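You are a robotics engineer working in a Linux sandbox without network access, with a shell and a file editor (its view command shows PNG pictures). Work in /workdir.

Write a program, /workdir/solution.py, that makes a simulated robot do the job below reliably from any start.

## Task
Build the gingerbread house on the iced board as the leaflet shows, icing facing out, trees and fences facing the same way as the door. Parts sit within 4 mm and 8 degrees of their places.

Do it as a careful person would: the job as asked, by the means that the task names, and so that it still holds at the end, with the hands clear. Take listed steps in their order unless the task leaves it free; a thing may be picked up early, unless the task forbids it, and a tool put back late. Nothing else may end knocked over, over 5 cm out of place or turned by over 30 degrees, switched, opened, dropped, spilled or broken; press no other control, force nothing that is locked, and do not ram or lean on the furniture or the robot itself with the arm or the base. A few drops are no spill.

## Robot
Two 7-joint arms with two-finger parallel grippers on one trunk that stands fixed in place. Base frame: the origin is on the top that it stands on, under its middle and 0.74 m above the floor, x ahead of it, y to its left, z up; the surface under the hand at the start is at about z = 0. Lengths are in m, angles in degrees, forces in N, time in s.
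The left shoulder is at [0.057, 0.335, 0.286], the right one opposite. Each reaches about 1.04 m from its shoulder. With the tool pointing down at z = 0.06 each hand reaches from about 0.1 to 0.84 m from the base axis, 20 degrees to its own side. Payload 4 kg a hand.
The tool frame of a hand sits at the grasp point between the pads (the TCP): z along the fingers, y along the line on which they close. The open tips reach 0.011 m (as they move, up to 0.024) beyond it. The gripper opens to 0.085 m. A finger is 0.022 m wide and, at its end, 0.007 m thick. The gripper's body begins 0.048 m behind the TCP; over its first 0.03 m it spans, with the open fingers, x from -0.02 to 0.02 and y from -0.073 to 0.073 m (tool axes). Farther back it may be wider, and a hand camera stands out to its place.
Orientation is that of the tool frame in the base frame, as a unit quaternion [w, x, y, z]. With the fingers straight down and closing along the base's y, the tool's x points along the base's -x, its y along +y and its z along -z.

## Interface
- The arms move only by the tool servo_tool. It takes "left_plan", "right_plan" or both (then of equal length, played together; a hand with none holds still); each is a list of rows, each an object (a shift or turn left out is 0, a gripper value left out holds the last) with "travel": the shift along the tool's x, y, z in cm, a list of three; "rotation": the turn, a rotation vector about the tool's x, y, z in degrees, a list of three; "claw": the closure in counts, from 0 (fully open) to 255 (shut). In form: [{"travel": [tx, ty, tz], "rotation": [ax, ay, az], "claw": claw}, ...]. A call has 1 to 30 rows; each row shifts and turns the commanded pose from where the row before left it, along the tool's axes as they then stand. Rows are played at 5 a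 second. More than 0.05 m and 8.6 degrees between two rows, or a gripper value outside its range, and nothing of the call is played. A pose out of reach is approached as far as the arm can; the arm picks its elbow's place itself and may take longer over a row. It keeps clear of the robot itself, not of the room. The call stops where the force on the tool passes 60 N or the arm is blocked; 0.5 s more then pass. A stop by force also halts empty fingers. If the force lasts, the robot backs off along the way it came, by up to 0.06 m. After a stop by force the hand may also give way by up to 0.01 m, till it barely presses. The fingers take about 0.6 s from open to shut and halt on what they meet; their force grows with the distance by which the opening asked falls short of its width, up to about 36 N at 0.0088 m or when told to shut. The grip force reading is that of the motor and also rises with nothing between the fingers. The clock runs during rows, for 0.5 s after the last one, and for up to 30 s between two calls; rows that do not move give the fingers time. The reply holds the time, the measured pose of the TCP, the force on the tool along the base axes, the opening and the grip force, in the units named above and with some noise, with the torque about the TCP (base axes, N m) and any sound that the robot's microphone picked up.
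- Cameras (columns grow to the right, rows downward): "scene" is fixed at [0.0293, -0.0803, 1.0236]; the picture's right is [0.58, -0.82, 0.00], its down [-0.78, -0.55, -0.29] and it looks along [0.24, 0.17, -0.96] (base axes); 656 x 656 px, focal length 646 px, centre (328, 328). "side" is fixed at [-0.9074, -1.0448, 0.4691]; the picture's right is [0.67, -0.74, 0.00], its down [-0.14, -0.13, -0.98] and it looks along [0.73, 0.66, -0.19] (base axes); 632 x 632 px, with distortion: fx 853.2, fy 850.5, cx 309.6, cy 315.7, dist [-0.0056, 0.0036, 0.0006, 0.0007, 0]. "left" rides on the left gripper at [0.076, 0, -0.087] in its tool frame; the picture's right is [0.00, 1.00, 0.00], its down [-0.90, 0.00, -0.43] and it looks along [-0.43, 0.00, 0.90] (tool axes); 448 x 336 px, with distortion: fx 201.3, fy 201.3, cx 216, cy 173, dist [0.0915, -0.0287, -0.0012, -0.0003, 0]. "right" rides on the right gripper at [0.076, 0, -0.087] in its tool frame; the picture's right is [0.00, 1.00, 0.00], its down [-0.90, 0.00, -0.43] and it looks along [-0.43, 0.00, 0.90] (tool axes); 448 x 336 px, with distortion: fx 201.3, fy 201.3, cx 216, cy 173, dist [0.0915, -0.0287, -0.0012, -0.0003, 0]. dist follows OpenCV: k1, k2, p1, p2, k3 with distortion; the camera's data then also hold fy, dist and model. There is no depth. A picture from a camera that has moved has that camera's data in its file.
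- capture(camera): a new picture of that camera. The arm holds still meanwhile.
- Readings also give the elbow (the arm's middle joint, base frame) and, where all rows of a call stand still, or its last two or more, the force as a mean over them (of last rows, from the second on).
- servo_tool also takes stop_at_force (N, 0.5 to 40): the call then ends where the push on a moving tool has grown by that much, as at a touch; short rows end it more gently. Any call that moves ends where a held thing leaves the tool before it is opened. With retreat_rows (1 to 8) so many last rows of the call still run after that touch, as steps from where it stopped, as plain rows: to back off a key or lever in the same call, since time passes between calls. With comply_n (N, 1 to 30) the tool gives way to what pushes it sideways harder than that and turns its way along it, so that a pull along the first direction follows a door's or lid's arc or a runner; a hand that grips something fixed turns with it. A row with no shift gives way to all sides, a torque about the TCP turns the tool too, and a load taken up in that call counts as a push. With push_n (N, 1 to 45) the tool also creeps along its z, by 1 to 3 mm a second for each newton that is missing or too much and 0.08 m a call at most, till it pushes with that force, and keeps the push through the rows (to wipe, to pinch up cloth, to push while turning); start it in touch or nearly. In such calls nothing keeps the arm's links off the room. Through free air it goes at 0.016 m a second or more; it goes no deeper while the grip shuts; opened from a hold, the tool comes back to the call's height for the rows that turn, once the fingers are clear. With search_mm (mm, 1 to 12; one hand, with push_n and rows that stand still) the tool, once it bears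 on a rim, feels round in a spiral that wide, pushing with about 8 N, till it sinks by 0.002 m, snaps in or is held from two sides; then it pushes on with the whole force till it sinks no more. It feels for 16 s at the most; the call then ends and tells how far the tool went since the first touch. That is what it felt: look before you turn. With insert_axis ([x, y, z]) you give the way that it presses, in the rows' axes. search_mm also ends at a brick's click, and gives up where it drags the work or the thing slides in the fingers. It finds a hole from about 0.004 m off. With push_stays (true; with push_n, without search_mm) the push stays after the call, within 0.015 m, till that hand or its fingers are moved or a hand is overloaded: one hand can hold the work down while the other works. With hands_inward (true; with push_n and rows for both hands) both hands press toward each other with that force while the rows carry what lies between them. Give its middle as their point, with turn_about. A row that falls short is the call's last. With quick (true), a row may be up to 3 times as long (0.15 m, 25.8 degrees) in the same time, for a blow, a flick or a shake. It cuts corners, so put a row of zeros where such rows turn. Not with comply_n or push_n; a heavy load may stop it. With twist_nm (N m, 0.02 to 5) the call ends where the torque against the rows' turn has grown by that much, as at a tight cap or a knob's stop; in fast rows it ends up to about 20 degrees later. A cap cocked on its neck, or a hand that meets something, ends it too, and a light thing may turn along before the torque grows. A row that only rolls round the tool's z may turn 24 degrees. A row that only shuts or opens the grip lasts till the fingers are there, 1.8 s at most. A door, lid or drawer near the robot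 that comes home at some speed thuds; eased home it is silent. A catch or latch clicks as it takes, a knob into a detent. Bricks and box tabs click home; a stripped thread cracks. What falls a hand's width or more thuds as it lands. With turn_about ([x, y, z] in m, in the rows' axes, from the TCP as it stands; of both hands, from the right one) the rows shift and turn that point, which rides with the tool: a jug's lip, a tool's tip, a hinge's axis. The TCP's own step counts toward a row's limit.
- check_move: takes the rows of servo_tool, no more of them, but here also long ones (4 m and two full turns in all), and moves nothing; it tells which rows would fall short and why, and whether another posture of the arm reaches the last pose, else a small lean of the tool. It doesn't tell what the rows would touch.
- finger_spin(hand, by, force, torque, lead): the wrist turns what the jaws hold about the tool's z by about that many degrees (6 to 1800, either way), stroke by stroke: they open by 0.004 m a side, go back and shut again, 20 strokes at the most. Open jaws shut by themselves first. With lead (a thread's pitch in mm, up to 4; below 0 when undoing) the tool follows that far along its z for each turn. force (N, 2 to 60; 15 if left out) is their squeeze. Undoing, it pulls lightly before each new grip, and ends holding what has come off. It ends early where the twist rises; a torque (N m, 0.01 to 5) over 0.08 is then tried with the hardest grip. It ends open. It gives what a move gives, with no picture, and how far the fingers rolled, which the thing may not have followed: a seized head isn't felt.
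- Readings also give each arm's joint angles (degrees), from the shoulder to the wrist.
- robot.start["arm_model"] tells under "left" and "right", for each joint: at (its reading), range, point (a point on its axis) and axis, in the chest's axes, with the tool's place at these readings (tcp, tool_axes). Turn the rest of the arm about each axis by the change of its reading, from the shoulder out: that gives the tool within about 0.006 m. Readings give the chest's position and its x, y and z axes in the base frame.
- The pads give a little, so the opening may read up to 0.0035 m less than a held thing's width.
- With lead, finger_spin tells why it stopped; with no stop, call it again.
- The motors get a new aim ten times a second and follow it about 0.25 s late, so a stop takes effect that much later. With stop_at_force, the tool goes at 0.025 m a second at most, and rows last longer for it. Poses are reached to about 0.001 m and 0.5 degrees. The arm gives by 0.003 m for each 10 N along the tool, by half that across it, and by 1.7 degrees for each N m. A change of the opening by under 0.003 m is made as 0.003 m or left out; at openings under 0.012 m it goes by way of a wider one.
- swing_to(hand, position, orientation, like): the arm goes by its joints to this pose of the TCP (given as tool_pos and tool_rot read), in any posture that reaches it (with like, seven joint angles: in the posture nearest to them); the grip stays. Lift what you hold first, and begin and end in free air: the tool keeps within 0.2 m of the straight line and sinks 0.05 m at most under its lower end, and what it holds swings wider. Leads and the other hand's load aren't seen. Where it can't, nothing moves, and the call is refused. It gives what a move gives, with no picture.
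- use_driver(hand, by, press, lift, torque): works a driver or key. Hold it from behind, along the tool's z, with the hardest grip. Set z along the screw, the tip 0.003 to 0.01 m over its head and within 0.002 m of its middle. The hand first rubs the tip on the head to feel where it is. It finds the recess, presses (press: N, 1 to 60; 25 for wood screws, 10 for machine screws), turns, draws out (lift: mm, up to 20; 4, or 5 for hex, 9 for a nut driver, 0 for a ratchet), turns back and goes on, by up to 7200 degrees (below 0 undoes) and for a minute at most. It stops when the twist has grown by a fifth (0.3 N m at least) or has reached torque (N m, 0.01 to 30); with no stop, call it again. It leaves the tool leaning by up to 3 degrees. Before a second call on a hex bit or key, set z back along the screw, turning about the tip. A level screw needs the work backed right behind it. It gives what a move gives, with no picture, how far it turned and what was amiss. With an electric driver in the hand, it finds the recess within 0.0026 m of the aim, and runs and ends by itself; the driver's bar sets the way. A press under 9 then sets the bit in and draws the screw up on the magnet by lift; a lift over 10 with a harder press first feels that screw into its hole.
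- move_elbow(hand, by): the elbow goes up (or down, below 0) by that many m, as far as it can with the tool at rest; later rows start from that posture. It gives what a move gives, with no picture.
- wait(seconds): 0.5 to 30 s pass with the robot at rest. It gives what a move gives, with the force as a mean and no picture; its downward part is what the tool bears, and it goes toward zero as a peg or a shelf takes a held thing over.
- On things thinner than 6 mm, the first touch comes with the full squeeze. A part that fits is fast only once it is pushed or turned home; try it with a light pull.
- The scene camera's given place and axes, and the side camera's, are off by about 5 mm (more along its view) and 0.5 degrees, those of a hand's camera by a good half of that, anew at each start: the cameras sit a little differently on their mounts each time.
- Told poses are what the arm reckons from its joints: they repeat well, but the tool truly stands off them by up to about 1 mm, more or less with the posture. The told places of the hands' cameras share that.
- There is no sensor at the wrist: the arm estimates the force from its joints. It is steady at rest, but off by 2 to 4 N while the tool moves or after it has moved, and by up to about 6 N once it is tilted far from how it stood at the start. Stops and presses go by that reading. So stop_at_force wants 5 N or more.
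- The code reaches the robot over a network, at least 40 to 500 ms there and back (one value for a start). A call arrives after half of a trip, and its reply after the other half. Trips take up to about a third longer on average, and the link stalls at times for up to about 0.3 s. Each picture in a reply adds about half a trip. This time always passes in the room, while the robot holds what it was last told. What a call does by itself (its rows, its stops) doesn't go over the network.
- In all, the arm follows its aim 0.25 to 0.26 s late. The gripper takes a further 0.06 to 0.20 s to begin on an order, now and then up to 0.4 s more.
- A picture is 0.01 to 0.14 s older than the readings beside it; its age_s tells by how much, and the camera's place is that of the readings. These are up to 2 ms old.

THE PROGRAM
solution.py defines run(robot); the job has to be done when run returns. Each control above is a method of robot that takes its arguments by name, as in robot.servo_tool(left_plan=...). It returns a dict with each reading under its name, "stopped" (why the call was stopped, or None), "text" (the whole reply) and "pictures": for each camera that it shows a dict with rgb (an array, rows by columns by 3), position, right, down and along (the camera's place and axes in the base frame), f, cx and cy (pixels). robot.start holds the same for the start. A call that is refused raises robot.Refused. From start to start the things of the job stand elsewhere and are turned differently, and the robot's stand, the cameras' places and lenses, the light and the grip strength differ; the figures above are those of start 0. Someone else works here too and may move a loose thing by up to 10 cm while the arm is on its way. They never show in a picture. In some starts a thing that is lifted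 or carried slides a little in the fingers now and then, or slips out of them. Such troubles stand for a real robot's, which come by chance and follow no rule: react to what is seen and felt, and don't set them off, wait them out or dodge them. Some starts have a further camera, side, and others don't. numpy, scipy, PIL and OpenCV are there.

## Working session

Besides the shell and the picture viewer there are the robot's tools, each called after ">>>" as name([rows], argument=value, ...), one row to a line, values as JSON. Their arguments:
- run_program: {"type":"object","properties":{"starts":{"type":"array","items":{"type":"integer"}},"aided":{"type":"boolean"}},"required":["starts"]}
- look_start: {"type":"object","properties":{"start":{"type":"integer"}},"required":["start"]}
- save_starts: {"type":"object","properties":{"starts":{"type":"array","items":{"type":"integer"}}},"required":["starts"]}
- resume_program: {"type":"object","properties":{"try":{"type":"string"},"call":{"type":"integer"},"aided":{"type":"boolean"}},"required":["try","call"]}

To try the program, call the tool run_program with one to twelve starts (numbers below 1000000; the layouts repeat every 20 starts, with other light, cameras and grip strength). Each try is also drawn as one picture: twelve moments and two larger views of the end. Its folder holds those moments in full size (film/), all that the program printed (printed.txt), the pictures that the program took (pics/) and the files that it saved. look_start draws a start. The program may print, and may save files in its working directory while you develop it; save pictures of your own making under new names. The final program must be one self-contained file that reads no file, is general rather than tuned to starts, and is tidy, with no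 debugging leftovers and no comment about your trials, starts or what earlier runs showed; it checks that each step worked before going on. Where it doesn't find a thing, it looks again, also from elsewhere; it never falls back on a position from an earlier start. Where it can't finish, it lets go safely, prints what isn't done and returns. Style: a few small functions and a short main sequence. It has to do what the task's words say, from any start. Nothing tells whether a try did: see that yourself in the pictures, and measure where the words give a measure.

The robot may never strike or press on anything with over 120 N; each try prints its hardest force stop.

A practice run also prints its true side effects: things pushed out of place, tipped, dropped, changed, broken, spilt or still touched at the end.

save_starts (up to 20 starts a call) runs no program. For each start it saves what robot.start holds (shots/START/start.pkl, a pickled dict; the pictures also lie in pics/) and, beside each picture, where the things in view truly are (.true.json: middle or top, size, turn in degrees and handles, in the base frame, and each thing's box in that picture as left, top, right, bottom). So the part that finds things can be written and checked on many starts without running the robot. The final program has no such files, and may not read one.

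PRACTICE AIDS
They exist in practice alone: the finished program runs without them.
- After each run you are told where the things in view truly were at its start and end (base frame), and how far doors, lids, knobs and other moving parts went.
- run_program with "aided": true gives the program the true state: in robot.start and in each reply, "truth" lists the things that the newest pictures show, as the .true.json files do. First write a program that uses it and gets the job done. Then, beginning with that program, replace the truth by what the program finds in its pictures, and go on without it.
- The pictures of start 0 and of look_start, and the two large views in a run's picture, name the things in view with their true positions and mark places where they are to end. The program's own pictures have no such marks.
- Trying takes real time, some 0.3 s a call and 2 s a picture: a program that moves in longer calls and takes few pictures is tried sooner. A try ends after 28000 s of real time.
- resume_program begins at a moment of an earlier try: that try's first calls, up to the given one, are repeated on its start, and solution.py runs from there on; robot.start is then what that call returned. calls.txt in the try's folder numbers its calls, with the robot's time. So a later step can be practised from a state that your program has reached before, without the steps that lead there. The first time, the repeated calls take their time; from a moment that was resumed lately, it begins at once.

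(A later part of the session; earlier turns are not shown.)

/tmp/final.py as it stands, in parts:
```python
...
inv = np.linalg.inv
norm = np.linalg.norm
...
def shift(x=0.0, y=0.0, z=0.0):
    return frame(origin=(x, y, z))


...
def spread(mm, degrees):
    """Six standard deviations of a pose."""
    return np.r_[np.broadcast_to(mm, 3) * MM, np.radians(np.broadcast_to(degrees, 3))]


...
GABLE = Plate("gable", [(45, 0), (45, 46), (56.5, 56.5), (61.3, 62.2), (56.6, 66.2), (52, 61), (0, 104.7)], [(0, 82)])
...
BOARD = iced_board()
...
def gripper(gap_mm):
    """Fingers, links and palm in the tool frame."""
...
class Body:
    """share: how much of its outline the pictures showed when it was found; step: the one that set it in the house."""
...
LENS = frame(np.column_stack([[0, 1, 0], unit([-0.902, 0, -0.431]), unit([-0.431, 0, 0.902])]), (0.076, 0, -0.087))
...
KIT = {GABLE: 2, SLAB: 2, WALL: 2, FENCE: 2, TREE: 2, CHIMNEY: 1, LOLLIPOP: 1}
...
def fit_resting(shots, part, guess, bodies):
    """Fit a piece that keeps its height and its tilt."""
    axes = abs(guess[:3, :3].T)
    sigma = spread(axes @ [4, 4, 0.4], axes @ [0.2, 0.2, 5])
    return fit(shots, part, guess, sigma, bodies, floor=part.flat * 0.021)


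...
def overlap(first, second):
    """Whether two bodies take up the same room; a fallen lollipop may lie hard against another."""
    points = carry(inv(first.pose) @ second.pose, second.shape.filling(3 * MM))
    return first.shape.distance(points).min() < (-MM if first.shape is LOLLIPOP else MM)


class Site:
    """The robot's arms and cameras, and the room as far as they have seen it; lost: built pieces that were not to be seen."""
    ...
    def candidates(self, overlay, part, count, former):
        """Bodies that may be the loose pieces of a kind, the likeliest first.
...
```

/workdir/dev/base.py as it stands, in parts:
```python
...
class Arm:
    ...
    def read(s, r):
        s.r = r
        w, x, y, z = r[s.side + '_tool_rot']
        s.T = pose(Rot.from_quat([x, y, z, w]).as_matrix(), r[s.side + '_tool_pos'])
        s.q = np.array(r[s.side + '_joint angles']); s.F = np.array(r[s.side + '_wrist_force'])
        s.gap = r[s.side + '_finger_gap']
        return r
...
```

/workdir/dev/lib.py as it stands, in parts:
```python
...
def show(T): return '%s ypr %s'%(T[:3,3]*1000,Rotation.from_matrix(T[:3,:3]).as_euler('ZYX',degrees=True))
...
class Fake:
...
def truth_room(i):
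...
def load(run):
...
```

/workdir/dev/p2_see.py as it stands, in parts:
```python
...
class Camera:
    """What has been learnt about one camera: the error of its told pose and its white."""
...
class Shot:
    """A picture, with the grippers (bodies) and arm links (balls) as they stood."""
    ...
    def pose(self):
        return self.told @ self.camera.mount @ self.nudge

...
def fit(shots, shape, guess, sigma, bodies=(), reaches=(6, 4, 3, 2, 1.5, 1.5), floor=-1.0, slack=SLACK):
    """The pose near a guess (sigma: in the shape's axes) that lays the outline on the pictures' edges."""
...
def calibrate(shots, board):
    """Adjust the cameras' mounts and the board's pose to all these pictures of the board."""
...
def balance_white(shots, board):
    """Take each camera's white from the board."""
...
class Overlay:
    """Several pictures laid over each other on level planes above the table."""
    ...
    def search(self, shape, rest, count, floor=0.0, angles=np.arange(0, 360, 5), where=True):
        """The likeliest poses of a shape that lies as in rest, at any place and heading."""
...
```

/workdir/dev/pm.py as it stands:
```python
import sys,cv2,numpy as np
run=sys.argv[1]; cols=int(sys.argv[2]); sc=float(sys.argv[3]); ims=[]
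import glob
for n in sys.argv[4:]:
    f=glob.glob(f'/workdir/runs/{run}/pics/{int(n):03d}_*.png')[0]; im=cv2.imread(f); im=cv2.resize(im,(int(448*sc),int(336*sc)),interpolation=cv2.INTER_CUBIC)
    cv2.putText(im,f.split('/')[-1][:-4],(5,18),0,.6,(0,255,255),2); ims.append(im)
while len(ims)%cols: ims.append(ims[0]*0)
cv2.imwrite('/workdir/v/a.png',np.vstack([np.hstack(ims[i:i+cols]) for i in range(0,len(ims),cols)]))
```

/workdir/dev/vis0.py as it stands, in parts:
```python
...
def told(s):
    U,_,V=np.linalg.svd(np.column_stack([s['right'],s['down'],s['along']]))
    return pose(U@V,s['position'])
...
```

View /workdir/v/a.png

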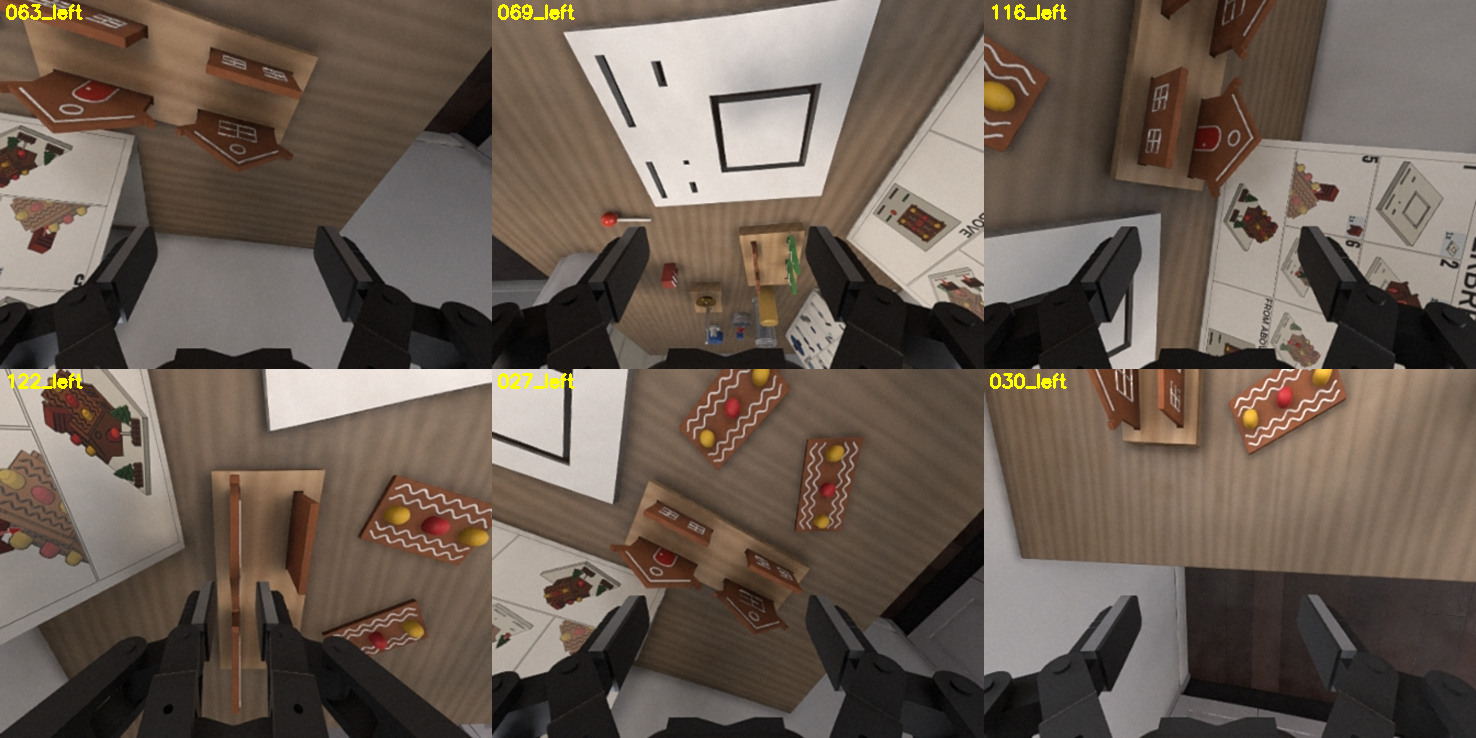

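```bash
cd /workdir/dev; sed -n '/^class Overlay/,$p' p2_see.py; cat > t93.py <<'EOF'
exec(open('lib.py').read())
from PIL import Image
def error(*a): return ''
run='088_start213'
room,arms=truth_room(13); true=room.loose
cam={k:Camera(spread(3,.4)) for k in ('left','right')}; cam['scene']=Camera(spread(8,.6))
fs=glob.glob(f'/workdir/runs/{run}/pics/*.png'); num={int(f.split('/')[-1].split('_')[0]):f for f in fs}
def shot(n,gap=85):
    f=num[n]; tag=f[:-4].split('_')[-1]; d=json.load(open(f[:-3]+'json')); d['rgb']=np.array(Image.open(f))[...,:3]
    s=Shot(d,cam[tag],[],np.zeros((0,4))); s.hands=[Body(gripper(gap),s.told@inv(LENS))]*(tag!='scene'); return s
N=[n for n in sorted(num) if 6<n<60]; print([num[n].split('/')[-1][:-4] for n in N])
S=[shot(n) for n in N]
f=fit(S[:1],BOARD,room.board.pose,spread(9,[.5,.5,5]),reaches=(9,9,6,4,3,2,2)); cam['scene'].mount=inv(S[0].told)@room.board.pose@inv(f.pose)@S[0].told
b=calibrate(S,room.board.pose); balance_white(S,b); room.board.pose=b
site=Site(Fake(13)); site.room=room; room.loose=[]
ov=Overlay(S,room.fixed[:2])
print([show(p.pose) for p in true if p.shape is GABLE])
for T in ov.search(GABLE,GABLE.rest,12,.02):
    m=fit_resting(S,GABLE,T,[]); print(show(T),'->',show(m.pose),'%.2f %d/%d'%(m.share,m.met,m.due))
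for p in true:
    m=fit_resting(S,p.shape,p.pose@shift(z=.006*p.shape.flat*(p.pose[2,3]<.003)),[]); print(p.shape.name,'%.2f'%m.share)
EOF
OMP_NUM_THREADS=1 python t93.py
```

```text
class Overlay:
    """Several pictures laid over each other on level planes above the table."""

    def __init__(self, shots, bodies=()):
        self.shots, self.layers = shots, {}
        self.clear = [1.0 - shot.covered(bodies, 1).astype(np.float32) for shot in shots]

    def votes(self, images, z):
        """Per cell at this height: the sum of the images over the views that see it, and their number."""
        total, count = 0, 0
        coarse, cells = np.insert(TABLE[::4, ::4], 2, z, axis=-1), np.indices(TABLE.shape[:2], np.float32)[::-1] / 4
        for shot, image, clear in zip(self.shots, images, self.clear):
            pixels = cv2.remap(shot.pixels(coarse).astype(np.float32), *cells, cv2.INTER_LINEAR, borderMode=cv2.BORDER_REPLICATE)
            seen = cv2.remap(clear, pixels, None, cv2.INTER_NEAREST)
            total, count = total + seen * cv2.remap(image, pixels, None, cv2.INTER_LINEAR), count + seen
        return total, count

    def layer(self, colour, z):
        key = colour, round(z / 0.006) * 0.006
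        if key not in self.layers:
            total, count = self.votes([shot.filled(colour) for shot in self.shots], key[1])
            self.layers[key] = (total / count.clip(min(1.5, len(self.shots)))) ** 2
        return self.layers[key]

    def whiteness(self, points):
        """The share of these points' sightings in which they look white."""
        white = [sample(shot.likeness("white"), shot.pixels(points))[sample(clear, shot.pixels(points), 0) > 0]
                 for shot, clear in zip(self.shots, self.clear)]
        return ramp(np.concatenate(white), 0.4, 0.6).sum() / max(sum(map(len, white)), 1)

    def clutter(self):
        """Points up to a hand's height at which most of the views do not see the bare table."""
        images, points, standing = [shot.bare() for shot in self.shots], [], True
        for z in np.arange(0.006, 0.11, 0.012):
            total, count = self.votes(images, z)
            standing = standing & (total < 0.4 * count)
            solid = cv2.morphologyEx(standing.astype(np.uint8), cv2.MORPH_OPEN, np.ones((4, 4), np.uint8))[::2, ::2] > 0
            points.append(np.insert(TABLE[::2, ::2][solid], 2, z, 1))
        return np.concatenate(points)

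    def search(self, shape, rest, count, floor=0.0, angles=np.arange(0, 360, 5), where=True):
        """The likeliest poses of a shape that lies as in rest, at any place and heading."""
        inside, outside, colours = shape.probes()
        centre = carry(rest, shape.middle) * [1, 1, 0]
        inside, outside = carry(rest, inside) - centre, carry(rest, outside) - centre
        keep = inside[:, 2] > floor
        inside, outside, colours = inside[keep], outside[keep], colours[keep]
        core = np.argmin(norm(inside[:, :2], axis=1) + (colours != shape.colour))
        near = np.ones((2 * int(norm(inside[core, :2]) / CELL) + 1,) * 2, np.uint8)
        likely = (cv2.dilate(self.layer(colours[core], inside[core, 2]), near) > 0.3) & where
        likely[:50], likely[-40:], likely[:, :50], likely[:, -50:] = 0, 0, 0, 0
        if likely.sum() > 12000:
            likely[::2], likely[:, ::2] = 0, 0
        cells = np.flatnonzero(likely)
        turns, score = np.array([turn("z", a)[:2, :3] for a in angles]), np.zeros((len(angles), len(cells)), np.float32)
        for points, weight in ((inside, 1.0), (outside, -1.0)):
            for point, colour in zip(points, colours):
                offsets = np.round(turns @ point / CELL).astype(int) @ [TABLE.shape[1], 1]
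                score += weight / len(points) * self.layer(colour, max(point[2], 0)).take(cells + offsets[:, None], mode="clip")
        places, found = TABLE.reshape(-1, 2)[cells], []
        while len(found) < count and score.size and score.max() > 0.05:
            a, c = np.unravel_index(score.argmax(), score.shape)
            found.append(shift(*places[c]) @ turn("z", angles[a]) @ shift(*-centre) @ rest)
            period = 360 if shape in (BOARD, LOLLIPOP) else 180
            alike = abs((angles - angles[a] + period / 2) % period - period / 2) < 25
            score[np.ix_(alike, norm(places - places[c], axis=1) < 0.02)] = 0
            score[:, norm(places - places[c], axis=1) < 0.05] *= 0.8 if shape is LOLLIPOP else 1
        return found
['011_scene', '015_left', '017_left', '022_left', '024_left', '027_left', '030_left', '032_left', '039_right', '044_right', '049_right', '051_right', '054_right', '056_right', '059_right']
['[474. 164.   6.] ypr [-95.   0.   0.]', '[485. 304.   6.] ypr [-95.   0.   0.]']
[484. 304.   6.] ypr [-95.   0.   0.] -> [484.62 304.11   5.95] ypr [-94.71   0.01  -0.02] 0.84 373/445
[445. 178.   6.] ypr [50.  0.  0.] -> [443.96 175.49   6.15] ypr [48.12  0.23 -0.06] 0.21 120/563
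[454. 298.   6.] ypr [120.   0.   0.] -> [455.34 296.26   5.88] ypr [120.88   0.07  -0.12] 0.37 172/468
[454. 316.   6.] ypr [50.  0.  0.] -> [454.49 316.47   5.98] ypr [49.26  0.16  0.03] 0.22 96/438
[469. 304.   6.] ypr [25.  0.  0.] -> [465.76 304.46   6.12] ypr [25.63  0.15  0.03] 0.21 80/374
[397. 205.   6.] ypr [105.   0.   0.] -> [398.53 208.69   6.05] ypr [103.44  -0.12   0.24] 0.20 139/692
[448. 214.   6.] ypr [145.   0.   0.] -> [447.52 216.24   6.  ] ypr [143.89   0.01   0.05] 0.16 79/514
[457. 178.   6.] ypr [-170.    0.    0.] -> [453.85 178.79   6.09] ypr [-169.7    -0.07    0.04] 0.18 93/518
[451. 262.   6.] ypr [120.   0.   0.] -> [450.29 261.56   6.03] ypr [120.48   0.13  -0.06] 0.22 98/446
[430. 193.   6.] ypr [-150.    0.    0.] -> [430.77 190.63   6.07] ypr [-147.78   -0.1    -0.02] 0.14 80/562
[439. 193.   6.] ypr [170.   0.   0.] -> [435.97 194.13   6.05] ypr [167.57  -0.     0.06] 0.13 65/504
[472. 313.   6.] ypr [-35.   0.   0.] -> [469.32 310.34   5.91] ypr [-35.79  -0.06  -0.04] 0.20 87/428
gable 0.88
gable 0.84
wall 0.82
tree 0.77
fence 0.89
wall 0.82
tree 0.75
fence 0.91
lollipop 1.00
roof slab 0.75
roof slab 0.77
chimney 0.61
```

```bash
cd /workdir/dev; cat > t94.py <<'EOF'
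exec(open('lib.py').read())
from PIL import Image
def error(*a): return ''
for run in sys.argv[1:]:
    i=int(run.split('start')[1])%20
    room,arms=truth_room(i); true=room.loose
    cam={k:Camera(spread(3,.4)) for k in ('left','right')}; cam['scene']=Camera(spread(8,.6))
    fs=glob.glob(f'/workdir/runs/{run}/pics/*.png'); num={int(f.split('/')[-1].split('_')[0]):f for f in fs}
    def shot(n,gap=85):
        f=num[n]; tag=f[:-4].split('_')[-1]; d=json.load(open(f[:-3]+'json')); d['rgb']=np.array(Image.open(f))[...,:3]
        s=Shot(d,cam[tag],[],np.zeros((0,4))); s.hands=[Body(gripper(gap),s.told@inv(LENS))]*(tag!='scene'); return s
    N=[n for n in sorted(num) if 6<n][:15]
    S=[shot(n) for n in N]
    f=fit(S[:1],BOARD,room.board.pose,spread(9,[.5,.5,5]),reaches=(9,9,6,4,3,2,2)); cam['scene'].mount=inv(S[0].told)@room.board.pose@inv(f.pose)@S[0].told
    b=calibrate(S,room.board.pose); balance_white(S,b); room.board.pose=b
    site=Site.__new__(Site); site.room=room; room.loose=[]; site.surveyed=False
    for k in (2,1):
        ov=Overlay(S,room.fixed[:k]); out=[]
        for part in KIT:
            C=site.candidates(ov,part,KIT[part],[])
            real=lambda c:any(p.shape is part and norm(p.middle-c.middle)<.008 for p in true)
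            hit=sum(any(norm(p.middle-c.middle)<.008 and c.share>.45 for c in C) for p in true if p.shape is part)
            false=max([c.share for c in C if not real(c) and not any(overlap(c,p) for p in true)],default=0)
            out.append('%s %d/%d f%.2f'%(part.name[:4],hit,KIT[part],false))
        print(run,k,*out,flush=True)
EOF
export OMP_NUM_THREADS=1; (timeout 560 python t94.py 088_start213 088_start214 087_start202 087_start203 087_start200 083_start201 > /tmp/a.txt 2>&1 &); timeout 560 python t94.py 088_start212 088_start211 087_start209 087_start204 083_start208 088_start225; sleep 10; cat /tmp/a.txt
```

```text
088_start212 2 gabl 2/2 f0.00 roof 1/2 f0.00 wall 2/2 f0.00 fenc 2/2 f0.00 tree 2/2 f0.00 chim 1/1 f0.37 loll 1/1 f0.36
088_start212 1 gabl 2/2 f0.00 roof 1/2 f0.00 wall 2/2 f0.00 fenc 2/2 f0.00 tree 2/2 f0.00 chim 1/1 f0.37 loll 1/1 f0.36
088_start211 2 gabl 2/2 f0.00 roof 2/2 f0.00 wall 2/2 f0.00 fenc 2/2 f0.38 tree 2/2 f0.00 chim 1/1 f0.00 loll 1/1 f0.00
088_start211 1 gabl 2/2 f0.00 roof 2/2 f0.00 wall 2/2 f0.00 fenc 2/2 f0.38 tree 2/2 f0.00 chim 1/1 f0.00 loll 1/1 f0.00
087_start209 2 gabl 2/2 f0.31 roof 2/2 f0.00 wall 2/2 f0.00 fenc 2/2 f0.58 tree 2/2 f0.00 chim 1/1 f0.00 loll 1/1 f0.00
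087_start209 1 gabl 2/2 f0.31 roof 2/2 f0.00 wall 2/2 f0.29 fenc 2/2 f0.58 tree 2/2 f0.00 chim 1/1 f0.00 loll 1/1 f0.00
087_start204 2 gabl 2/2 f0.00 roof 2/2 f0.00 wall 2/2 f0.00 fenc 2/2 f0.00 tree 2/2 f0.00 chim 1/1 f0.00 loll 1/1 f0.00
087_start204 1 gabl 2/2 f0.00 roof 2/2 f0.00 wall 2/2 f0.00 fenc 2/2 f0.00 tree 2/2 f0.00 chim 1/1 f0.00 loll 1/1 f0.00
083_start208 2 gabl 2/2 f0.29 roof 2/2 f0.00 wall 2/2 f0.00 fenc 2/2 f0.23 tree 2/2 f0.00 chim 1/1 f0.00 loll 1/1 f0.00
083_start208 1 gabl 2/2 f0.29 roof 2/2 f0.00 wall 2/2 f0.00 fenc 2/2 f0.23 tree 2/2 f0.00 chim 1/1 f0.00 loll 1/1 f0.00
088_start225 2 gabl 2/2 f0.00 roof 2/2 f0.00 wall 2/2 f0.00 fenc 2/2 f0.41 tree 2/2 f0.00 chim 1/1 f0.00 loll 1/1 f0.00
088_start225 1 gabl 2/2 f0.00 roof 2/2 f0.00 wall 2/2 f0.00 fenc 2/2 f0.41 tree 2/2 f0.00 chim 1/1 f0.00 loll 1/1 f0.00
088_start213 2 gabl 1/2 f0.00 roof 2/2 f0.00 wall 2/2 f0.00 fenc 2/2 f0.48 tree 2/2 f0.00 chim 1/1 f0.00 loll 1/1 f0.00
088_start213 1 gabl 2/2 f0.00 roof 2/2 f0.00 wall 2/2 f0.00 fenc 2/2 f0.48 tree 2/2 f0.00 chim 1/1 f0.00 loll 1/1 f0.00
088_start214 2 gabl 2/2 f0.00 roof 2/2 f0.00 wall 2/2 f0.00 fenc 2/2 f0.00 tree 2/2 f0.00 chim 1/1 f0.00 loll 1/1 f0.00
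088_start214 1 gabl 2/2 f0.00 roof 2/2 f0.00 wall 2/2 f0.00 fenc 2/2 f0.00 tree 2/2 f0.00 chim 1/1 f0.00 loll 1/1 f0.00
087_start202 2 gabl 2/2 f0.30 roof 2/2 f0.00 wall 2/2 f0.00 fenc 2/2 f0.47 tree 2/2 f0.00 chim 1/1 f0.00 loll 1/1 f0.00
087_start202 1 gabl 2/2 f0.00 roof 2/2 f0.00 wall 2/2 f0.00 fenc 2/2 f0.47 tree 2/2 f0.00 chim 1/1 f0.00 loll 1/1 f0.00
087_start203 2 gabl 2/2 f0.00 roof 2/2 f0.00 wall 2/2 f0.00 fenc 2/2 f0.52 tree 2/2 f0.00 chim 1/1 f0.00 loll 1/1 f0.00
087_start203 1 gabl 2/2 f0.00 roof 2/2 f0.00 wall 2/2 f0.00 fenc 2/2 f0.52 tree 2/2 f0.00 chim 1/1 f0.00 loll 1/1 f0.00
087_start200 2 gabl 2/2 f0.00 roof 2/2 f0.00 wall 2/2 f0.00 fenc 2/2 f0.61 tree 2/2 f0.00 chim 1/1 f0.00 loll 1/1 f0.00
087_start200 1 gabl 2/2 f0.00 roof 2/2 f0.00 wall 2/2 f0.00 fenc 2/2 f0.61 tree 2/2 f0.00 chim 1/1 f0.00 loll 1/1 f0.00
083_start201 2 gabl 2/2 f0.13 roof 2/2 f0.00 wall 2/2 f0.00 fenc 2/2 f0.27 tree 2/2 f0.00 chim 1/1 f0.00 loll 1/1 f0.00
083_start201 1 gabl 2/2 f0.13 roof 2/2 f0.00 wall 2/2 f0.00 fenc 2/2 f0.27 tree 2/2 f0.00 chim 1/1 f0.00 loll 1/1 f0.00
```

```bash
cd /workdir/dev; export OMP_NUM_THREADS=1; (timeout 560 python t94.py 088_start210 088_start215 088_start216 083_start197 087_start218 083_start199 083_start206 087_start207 > /tmp/a.txt 2>&1 &); for r in 212 215; do ls ../runs/088_start$r/pics | grep png | sed 's/.png//' | tail -85 | head -50 | tr '\n' ' '; echo; done
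```

```text
483_right 490_right 495_right 508_right 509_left 511_right 512_left 518_right 519_left 521_right 522_left 525_right 526_left 532_right 542_left 561_left 562_right 564_left 565_right 571_left 572_right 574_left 575_right 578_left 579_right 587_right 592_right 606_right 610_right 627_left 631_left 633_left 635_left 637_left 639_left 641_left 646_right 650_right 654_right 657_right 659_right 661_right 663_right 665_scene 668_right 673_right 684_right 685_left 687_right 688_left 
514_right 521_left 522_right 525_left 526_right 536_right 546_left 565_left 566_right 568_left 569_right 575_left 576_right 578_left 579_right 582_left 583_right 591_right 596_right 612_right 613_left 615_right 616_left 620_right 621_left 623_right 624_left 627_right 628_left 637_right 643_right 652_left 656_left 660_left 662_left 664_left 666_left 668_left 672_right 677_right 681_right 683_right 685_right 687_right 689_right 691_scene 693_right 699_right 718_right 719_left 
```

```bash
cd /workdir/dev; python pm.py 088_start212 3 1 587 592 606 610 668 673; cp ../v/a.png /tmp/1.png; python pm.py 088_start215 3 1 591 596 637 643 693 699; python -c "
import cv2,numpy as np
cv2.imwrite('/workdir/v/a.png',np.vstack([cv2.imread('/tmp/1.png'),cv2.imread('/workdir/v/a.png')]))"
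```

```text
(no output)
```

View /workdir/v/a.png

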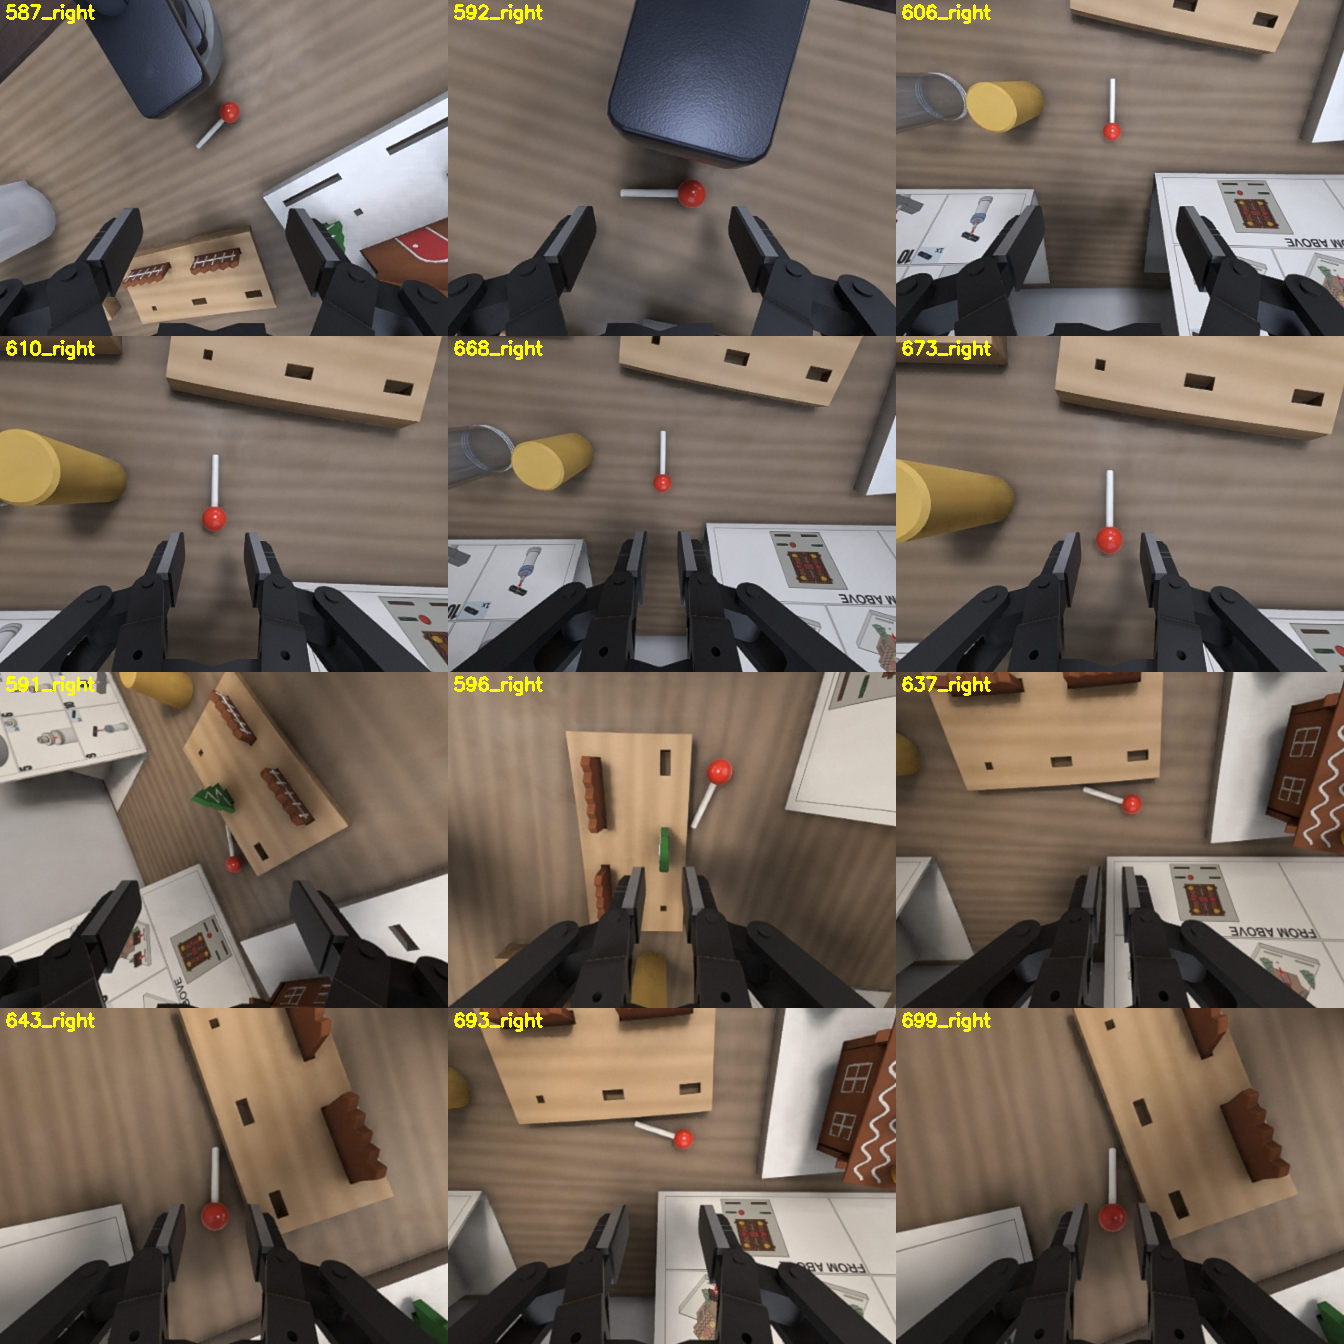

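```bash
cat /tmp/a.txt; cd /workdir/dev; ls; grep -n "Overlay(" p*.py; wc -l ../solution.py
```

```text
088_start210 2 gabl 2/2 f0.00 roof 2/2 f0.00 wall 2/2 f0.00 fenc 2/2 f0.00 tree 2/2 f0.00 chim 1/1 f0.00 loll 1/1 f0.00
088_start210 1 gabl 2/2 f0.00 roof 2/2 f0.00 wall 2/2 f0.00 fenc 2/2 f0.00 tree 2/2 f0.00 chim 1/1 f0.00 loll 1/1 f0.00
088_start215 2 gabl 2/2 f0.19 roof 2/2 f0.00 wall 2/2 f0.00 fenc 2/2 f0.00 tree 2/2 f0.00 chim 1/1 f0.00 loll 1/1 f0.00
M0.pkl
a.txt
b.txt
ba.py
base.py
build.sh
chk.py
col.py
dbg.py
dead8.pkl
e1.py
e10.py
e11.py
e12.py
e13.py
e14.py
e15.py
e16.py
e17.py
e18.py
e19.py
e2.py
e20.py
e21.py
e22.py
e23.py
e24.py
e25.py
e26.py
e27.py
e3.py
e4.py
e5.py
e6.py
e7.py
e8.py
e9.py
ends
f2.py
face.py
final_v1.py
final_v2.py
final_v3.py
final_v4.py
final_v5.py
final_v6.py
final_v7.py
final_v8.py
final_v9.py
last_build.py
lib.py
lm.py
ls2.py
ls3.py
mk.py
mk116.py
mk121.py
mont.py
o1.txt
o2.txt
o3.txt
old
p1_geom.py
p2_see.py
p3_arm.py
p4_site.py
p5_plan.py
p6_work.py
pc.py
pin.py
pin2.py
plot.py
pm.py
ps.py
r.py
res.sh
s0.txt
s1.txt
sim.py
strip.py
sub.py
sum.sh
t1.py
t10.py
t11.py
t115.py
t116.py
t12.py
t13.py
t155.py
t156.py
t157.py
t2.py
t20.py
t21.py
t22.py
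t23.py
t24.py
t25.py
t26.py
t27.py
t28.py
t3.py
t30.py
t31.py
t32.py
t33.py
t34.py
t35.py
t36.py
t37.py
t38.py
t39.py
t4.py
t40.py
t41.py
t42.py
t43.py
t5.py
t55.py
t56.py
t57.py
t58.py
t59.py
t6.py
t60.py
t61.py
t62.py
t63.py
t64.py
t65.py
t66.py
t67.py
t68.py
t69.py
t7.py
t70.py
t8.py
t80.py
t81.py
t82.py
t83.py
t84.py
t9.py
t90.py
t91.py
t92.py
t93.py
t94.py
tl.py
tl2.py
tl3.py
unused.py
vb.py
vf.py
vis0.py
vr.py
wall.npy
x1.py
p4_site.py:64:        guesses = Overlay(shots).search(BOARD, shift(z=0.018), 4) + [body.pose for body in [self.room.board] if body]
p4_site.py:95:        guesses = Overlay(shots, [board]).search(LEAFLET, np.eye(4), 5, 0, np.arange(-16, 17, 2), behind)
p4_site.py:170:        overlay, former, room.loose = Overlay(shots, room.fixed[:2] + room.built), room.loose, []
p4_site.py:174:                overlay = Overlay(shots, room.fixed[:2] + room.pieces())
p4_site.py:181:        room.clutter = cKDTree(Overlay(shots, room.fixed[:2] + [room.board] + room.pieces()).clutter())
2001 ../solution.py
```

```bash
cd /workdir/dev; ps aux | grep python | head; cat t94.py; sed -n 155,200p p4_site.py; grep -n "fixed" p*.py
```

```text
agent     8851  0.0  0.0   7696  3260 ?        S    22:33   0:00 timeout 560 python t94.py 088_start210 088_start215 088_start216 083_start197 087_start218 083_start199 083_start206 087_start207
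agent     8924  0.0  0.0   4320  2700 ?        S    22:34   0:00 grep python
exec(open('lib.py').read())
from PIL import Image
def error(*a): return ''
for run in sys.argv[1:]:
    i=int(run.split('start')[1])%20
    room,arms=truth_room(i); true=room.loose
    cam={k:Camera(spread(3,.4)) for k in ('left','right')}; cam['scene']=Camera(spread(8,.6))
    fs=glob.glob(f'/workdir/runs/{run}/pics/*.png'); num={int(f.split('/')[-1].split('_')[0]):f for f in fs}
    def shot(n,gap=85):
        f=num[n]; tag=f[:-4].split('_')[-1]; d=json.load(open(f[:-3]+'json')); d['rgb']=np.array(Image.open(f))[...,:3]
        s=Shot(d,cam[tag],[],np.zeros((0,4))); s.hands=[Body(gripper(gap),s.told@inv(LENS))]*(tag!='scene'); return s
    N=[n for n in sorted(num) if 6<n][:15]
    S=[shot(n) for n in N]
    f=fit(S[:1],BOARD,room.board.pose,spread(9,[.5,.5,5]),reaches=(9,9,6,4,3,2,2)); cam['scene'].mount=inv(S[0].told)@room.board.pose@inv(f.pose)@S[0].told
    b=calibrate(S,room.board.pose); balance_white(S,b); room.board.pose=b
    site=Site.__new__(Site); site.room=room; room.loose=[]; site.surveyed=False
    for k in (2,1):
        ov=Overlay(S,room.fixed[:k]); out=[]
        for part in KIT:
            C=site.candidates(ov,part,KIT[part],[])
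            real=lambda c:any(p.shape is part and norm(p.middle-c.middle)<.008 for p in true)
            hit=sum(any(norm(p.middle-c.middle)<.008 and c.share>.45 for c in C) for p in true if p.shape is part)
            false=max([c.share for c in C if not real(c) and not any(overlap(c,p) for p in true)],default=0)
            out.append('%s %d/%d f%.2f'%(part.name[:4],hit,KIT[part],false))
        print(run,k,*out,flush=True)
        guesses = overlay.search(part, part.rest, count + 5, part.flat * 0.02) + [p.pose for p in former if p.shape is part]
        fits = [(fit_resting(shots, part, T, pieces), 1.0) for T in guesses]
        if self.surveyed and not part.flat:
            guesses = [T for z in (0.018, 0.009) for T in overlay.search(part, shift(z=z) @ part.rest, count + 5)]
            if part is LOLLIPOP:
                guesses += [T for z in (0.018, 0.006) for T in overlay.search(part, shift(z=z), 2, angles=np.zeros(1))]
            fits += [(fit(shots, part, T, spread(4, 6), pieces), 0.8) for T in guesses]
        found = sorted((Body(part, match.pose, trust * match.share) for match, trust in fits), key=lambda piece: -piece.share)
        if self.surveyed and part is LOLLIPOP and found and not is_upright(found[0]):
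            return [find_stick(overlay, carry(found[0].pose, LOLLIPOP.ball), pieces)]
        return found

    def take_stock(self, shots):
        """Find the pieces that are still loose, and whatever else stands on the table."""
        room = self.room
        overlay, former, room.loose = Overlay(shots, room.fixed[:2] + room.built), room.loose, []
        for part, count in KIT.items():
            count -= sum(piece.shape is part for piece in room.built)
            if part is LOLLIPOP:
                overlay = Overlay(shots, room.fixed[:2] + room.pieces())
            for piece in self.candidates(overlay, part, count, former) if count else []:
                if count and piece.share > 0.45 and not any(overlap(piece, other) for other in room.pieces()):
                    room.loose.append(piece)
                    count -= 1
                    say("  found", part.name, show(piece.pose), "%.2f" % piece.share, error(self, piece))  # DEV
            if count: say("  MISSING", part.name)  # DEV
        room.clutter = cKDTree(Overlay(shots, room.fixed[:2] + [room.board] + room.pieces()).clutter())

    def refit(self, piece, shot, trust):
        """Make sure that a loose piece is still in its place, and correct its pose by this picture as far as trusted."""
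        found = fit_resting([shot], piece.shape, piece.pose, self.room.pieces(piece))
        distance, angle = apart(piece.pose @ shift(*piece.shape.middle), found.pose @ shift(*piece.shape.middle))
        say("  refit", piece.shape.name, show(inv(piece.pose) @ found.pose), "%d/%d" % (found.met, found.due), error(self, Body(piece.shape, found.pose)))  # DEV
        if found.share < 0.52 * piece.share or distance > 9 * MM or angle > 12:
            raise Trouble(f"the {piece.shape.name} is not where it was")
        piece.pose = piece.pose @ motion(twist_of(inv(piece.pose) @ found.pose) * trust)

    def close_view(self, target, *direction):
        for arm in sorted(self.arms, key=lambda arm: norm(arm.stand[0, :2] - target[:2])):
            shot = arm.clear_the_way() and arm.view(target, *direction)
            if shot:
                return shot
        raise Trouble("no hand can get a close look")

    def shows_door(self, piece):
        """Look at the faces of a flat piece, and turn its pose so that the icing is toward -y; tells whether it has a door."""
p3_arm.py:133:        self.fixed, self.board, self.unseen, self.clutter = [self.post], None, None, None
p3_arm.py:144:        return [body for body in self.fixed + [self.board] if body] + self.pieces(but)
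p3_arm.py:353:        """Go back along the fingers by this distance, or by less where the arm would meet something fixed."""
p3_arm.py:357:            if distance_from(self.room.fixed, self.outline([goal], q, self.gap), False) > 0:
p3_arm.py:365:        graze = min(-0.004, distance_from(self.room.fixed, self.outline([pose], q[None], self.gap), False) - MM)
p4_site.py:100:        self.room.fixed[1:] = Body(LEAFLET, found.pose), Body(WINDOW_WALL, found.pose)
p4_site.py:127:            for body in room.fixed[1:] + [room.unseen]:
p4_site.py:170:        overlay, former, room.loose = Overlay(shots, room.fixed[:2] + room.built), room.loose, []
p4_site.py:174:                overlay = Overlay(shots, room.fixed[:2] + room.pieces())
p4_site.py:181:        room.clutter = cKDTree(Overlay(shots, room.fixed[:2] + [room.board] + room.pieces()).clutter())
p5_plan.py:114:    free = min(distance_from(room.fixed + room.pieces(piece), balls, False), arm.off_itself(poses, q),
p5_plan.py:131:    overhangs = room.fixed + [p for p in room.built if p.shape in (GABLE, SLAB) and piece.shape is LOLLIPOP]
plot.py:7:    for b in room.fixed[:2]+[room.board]+room.loose:
```

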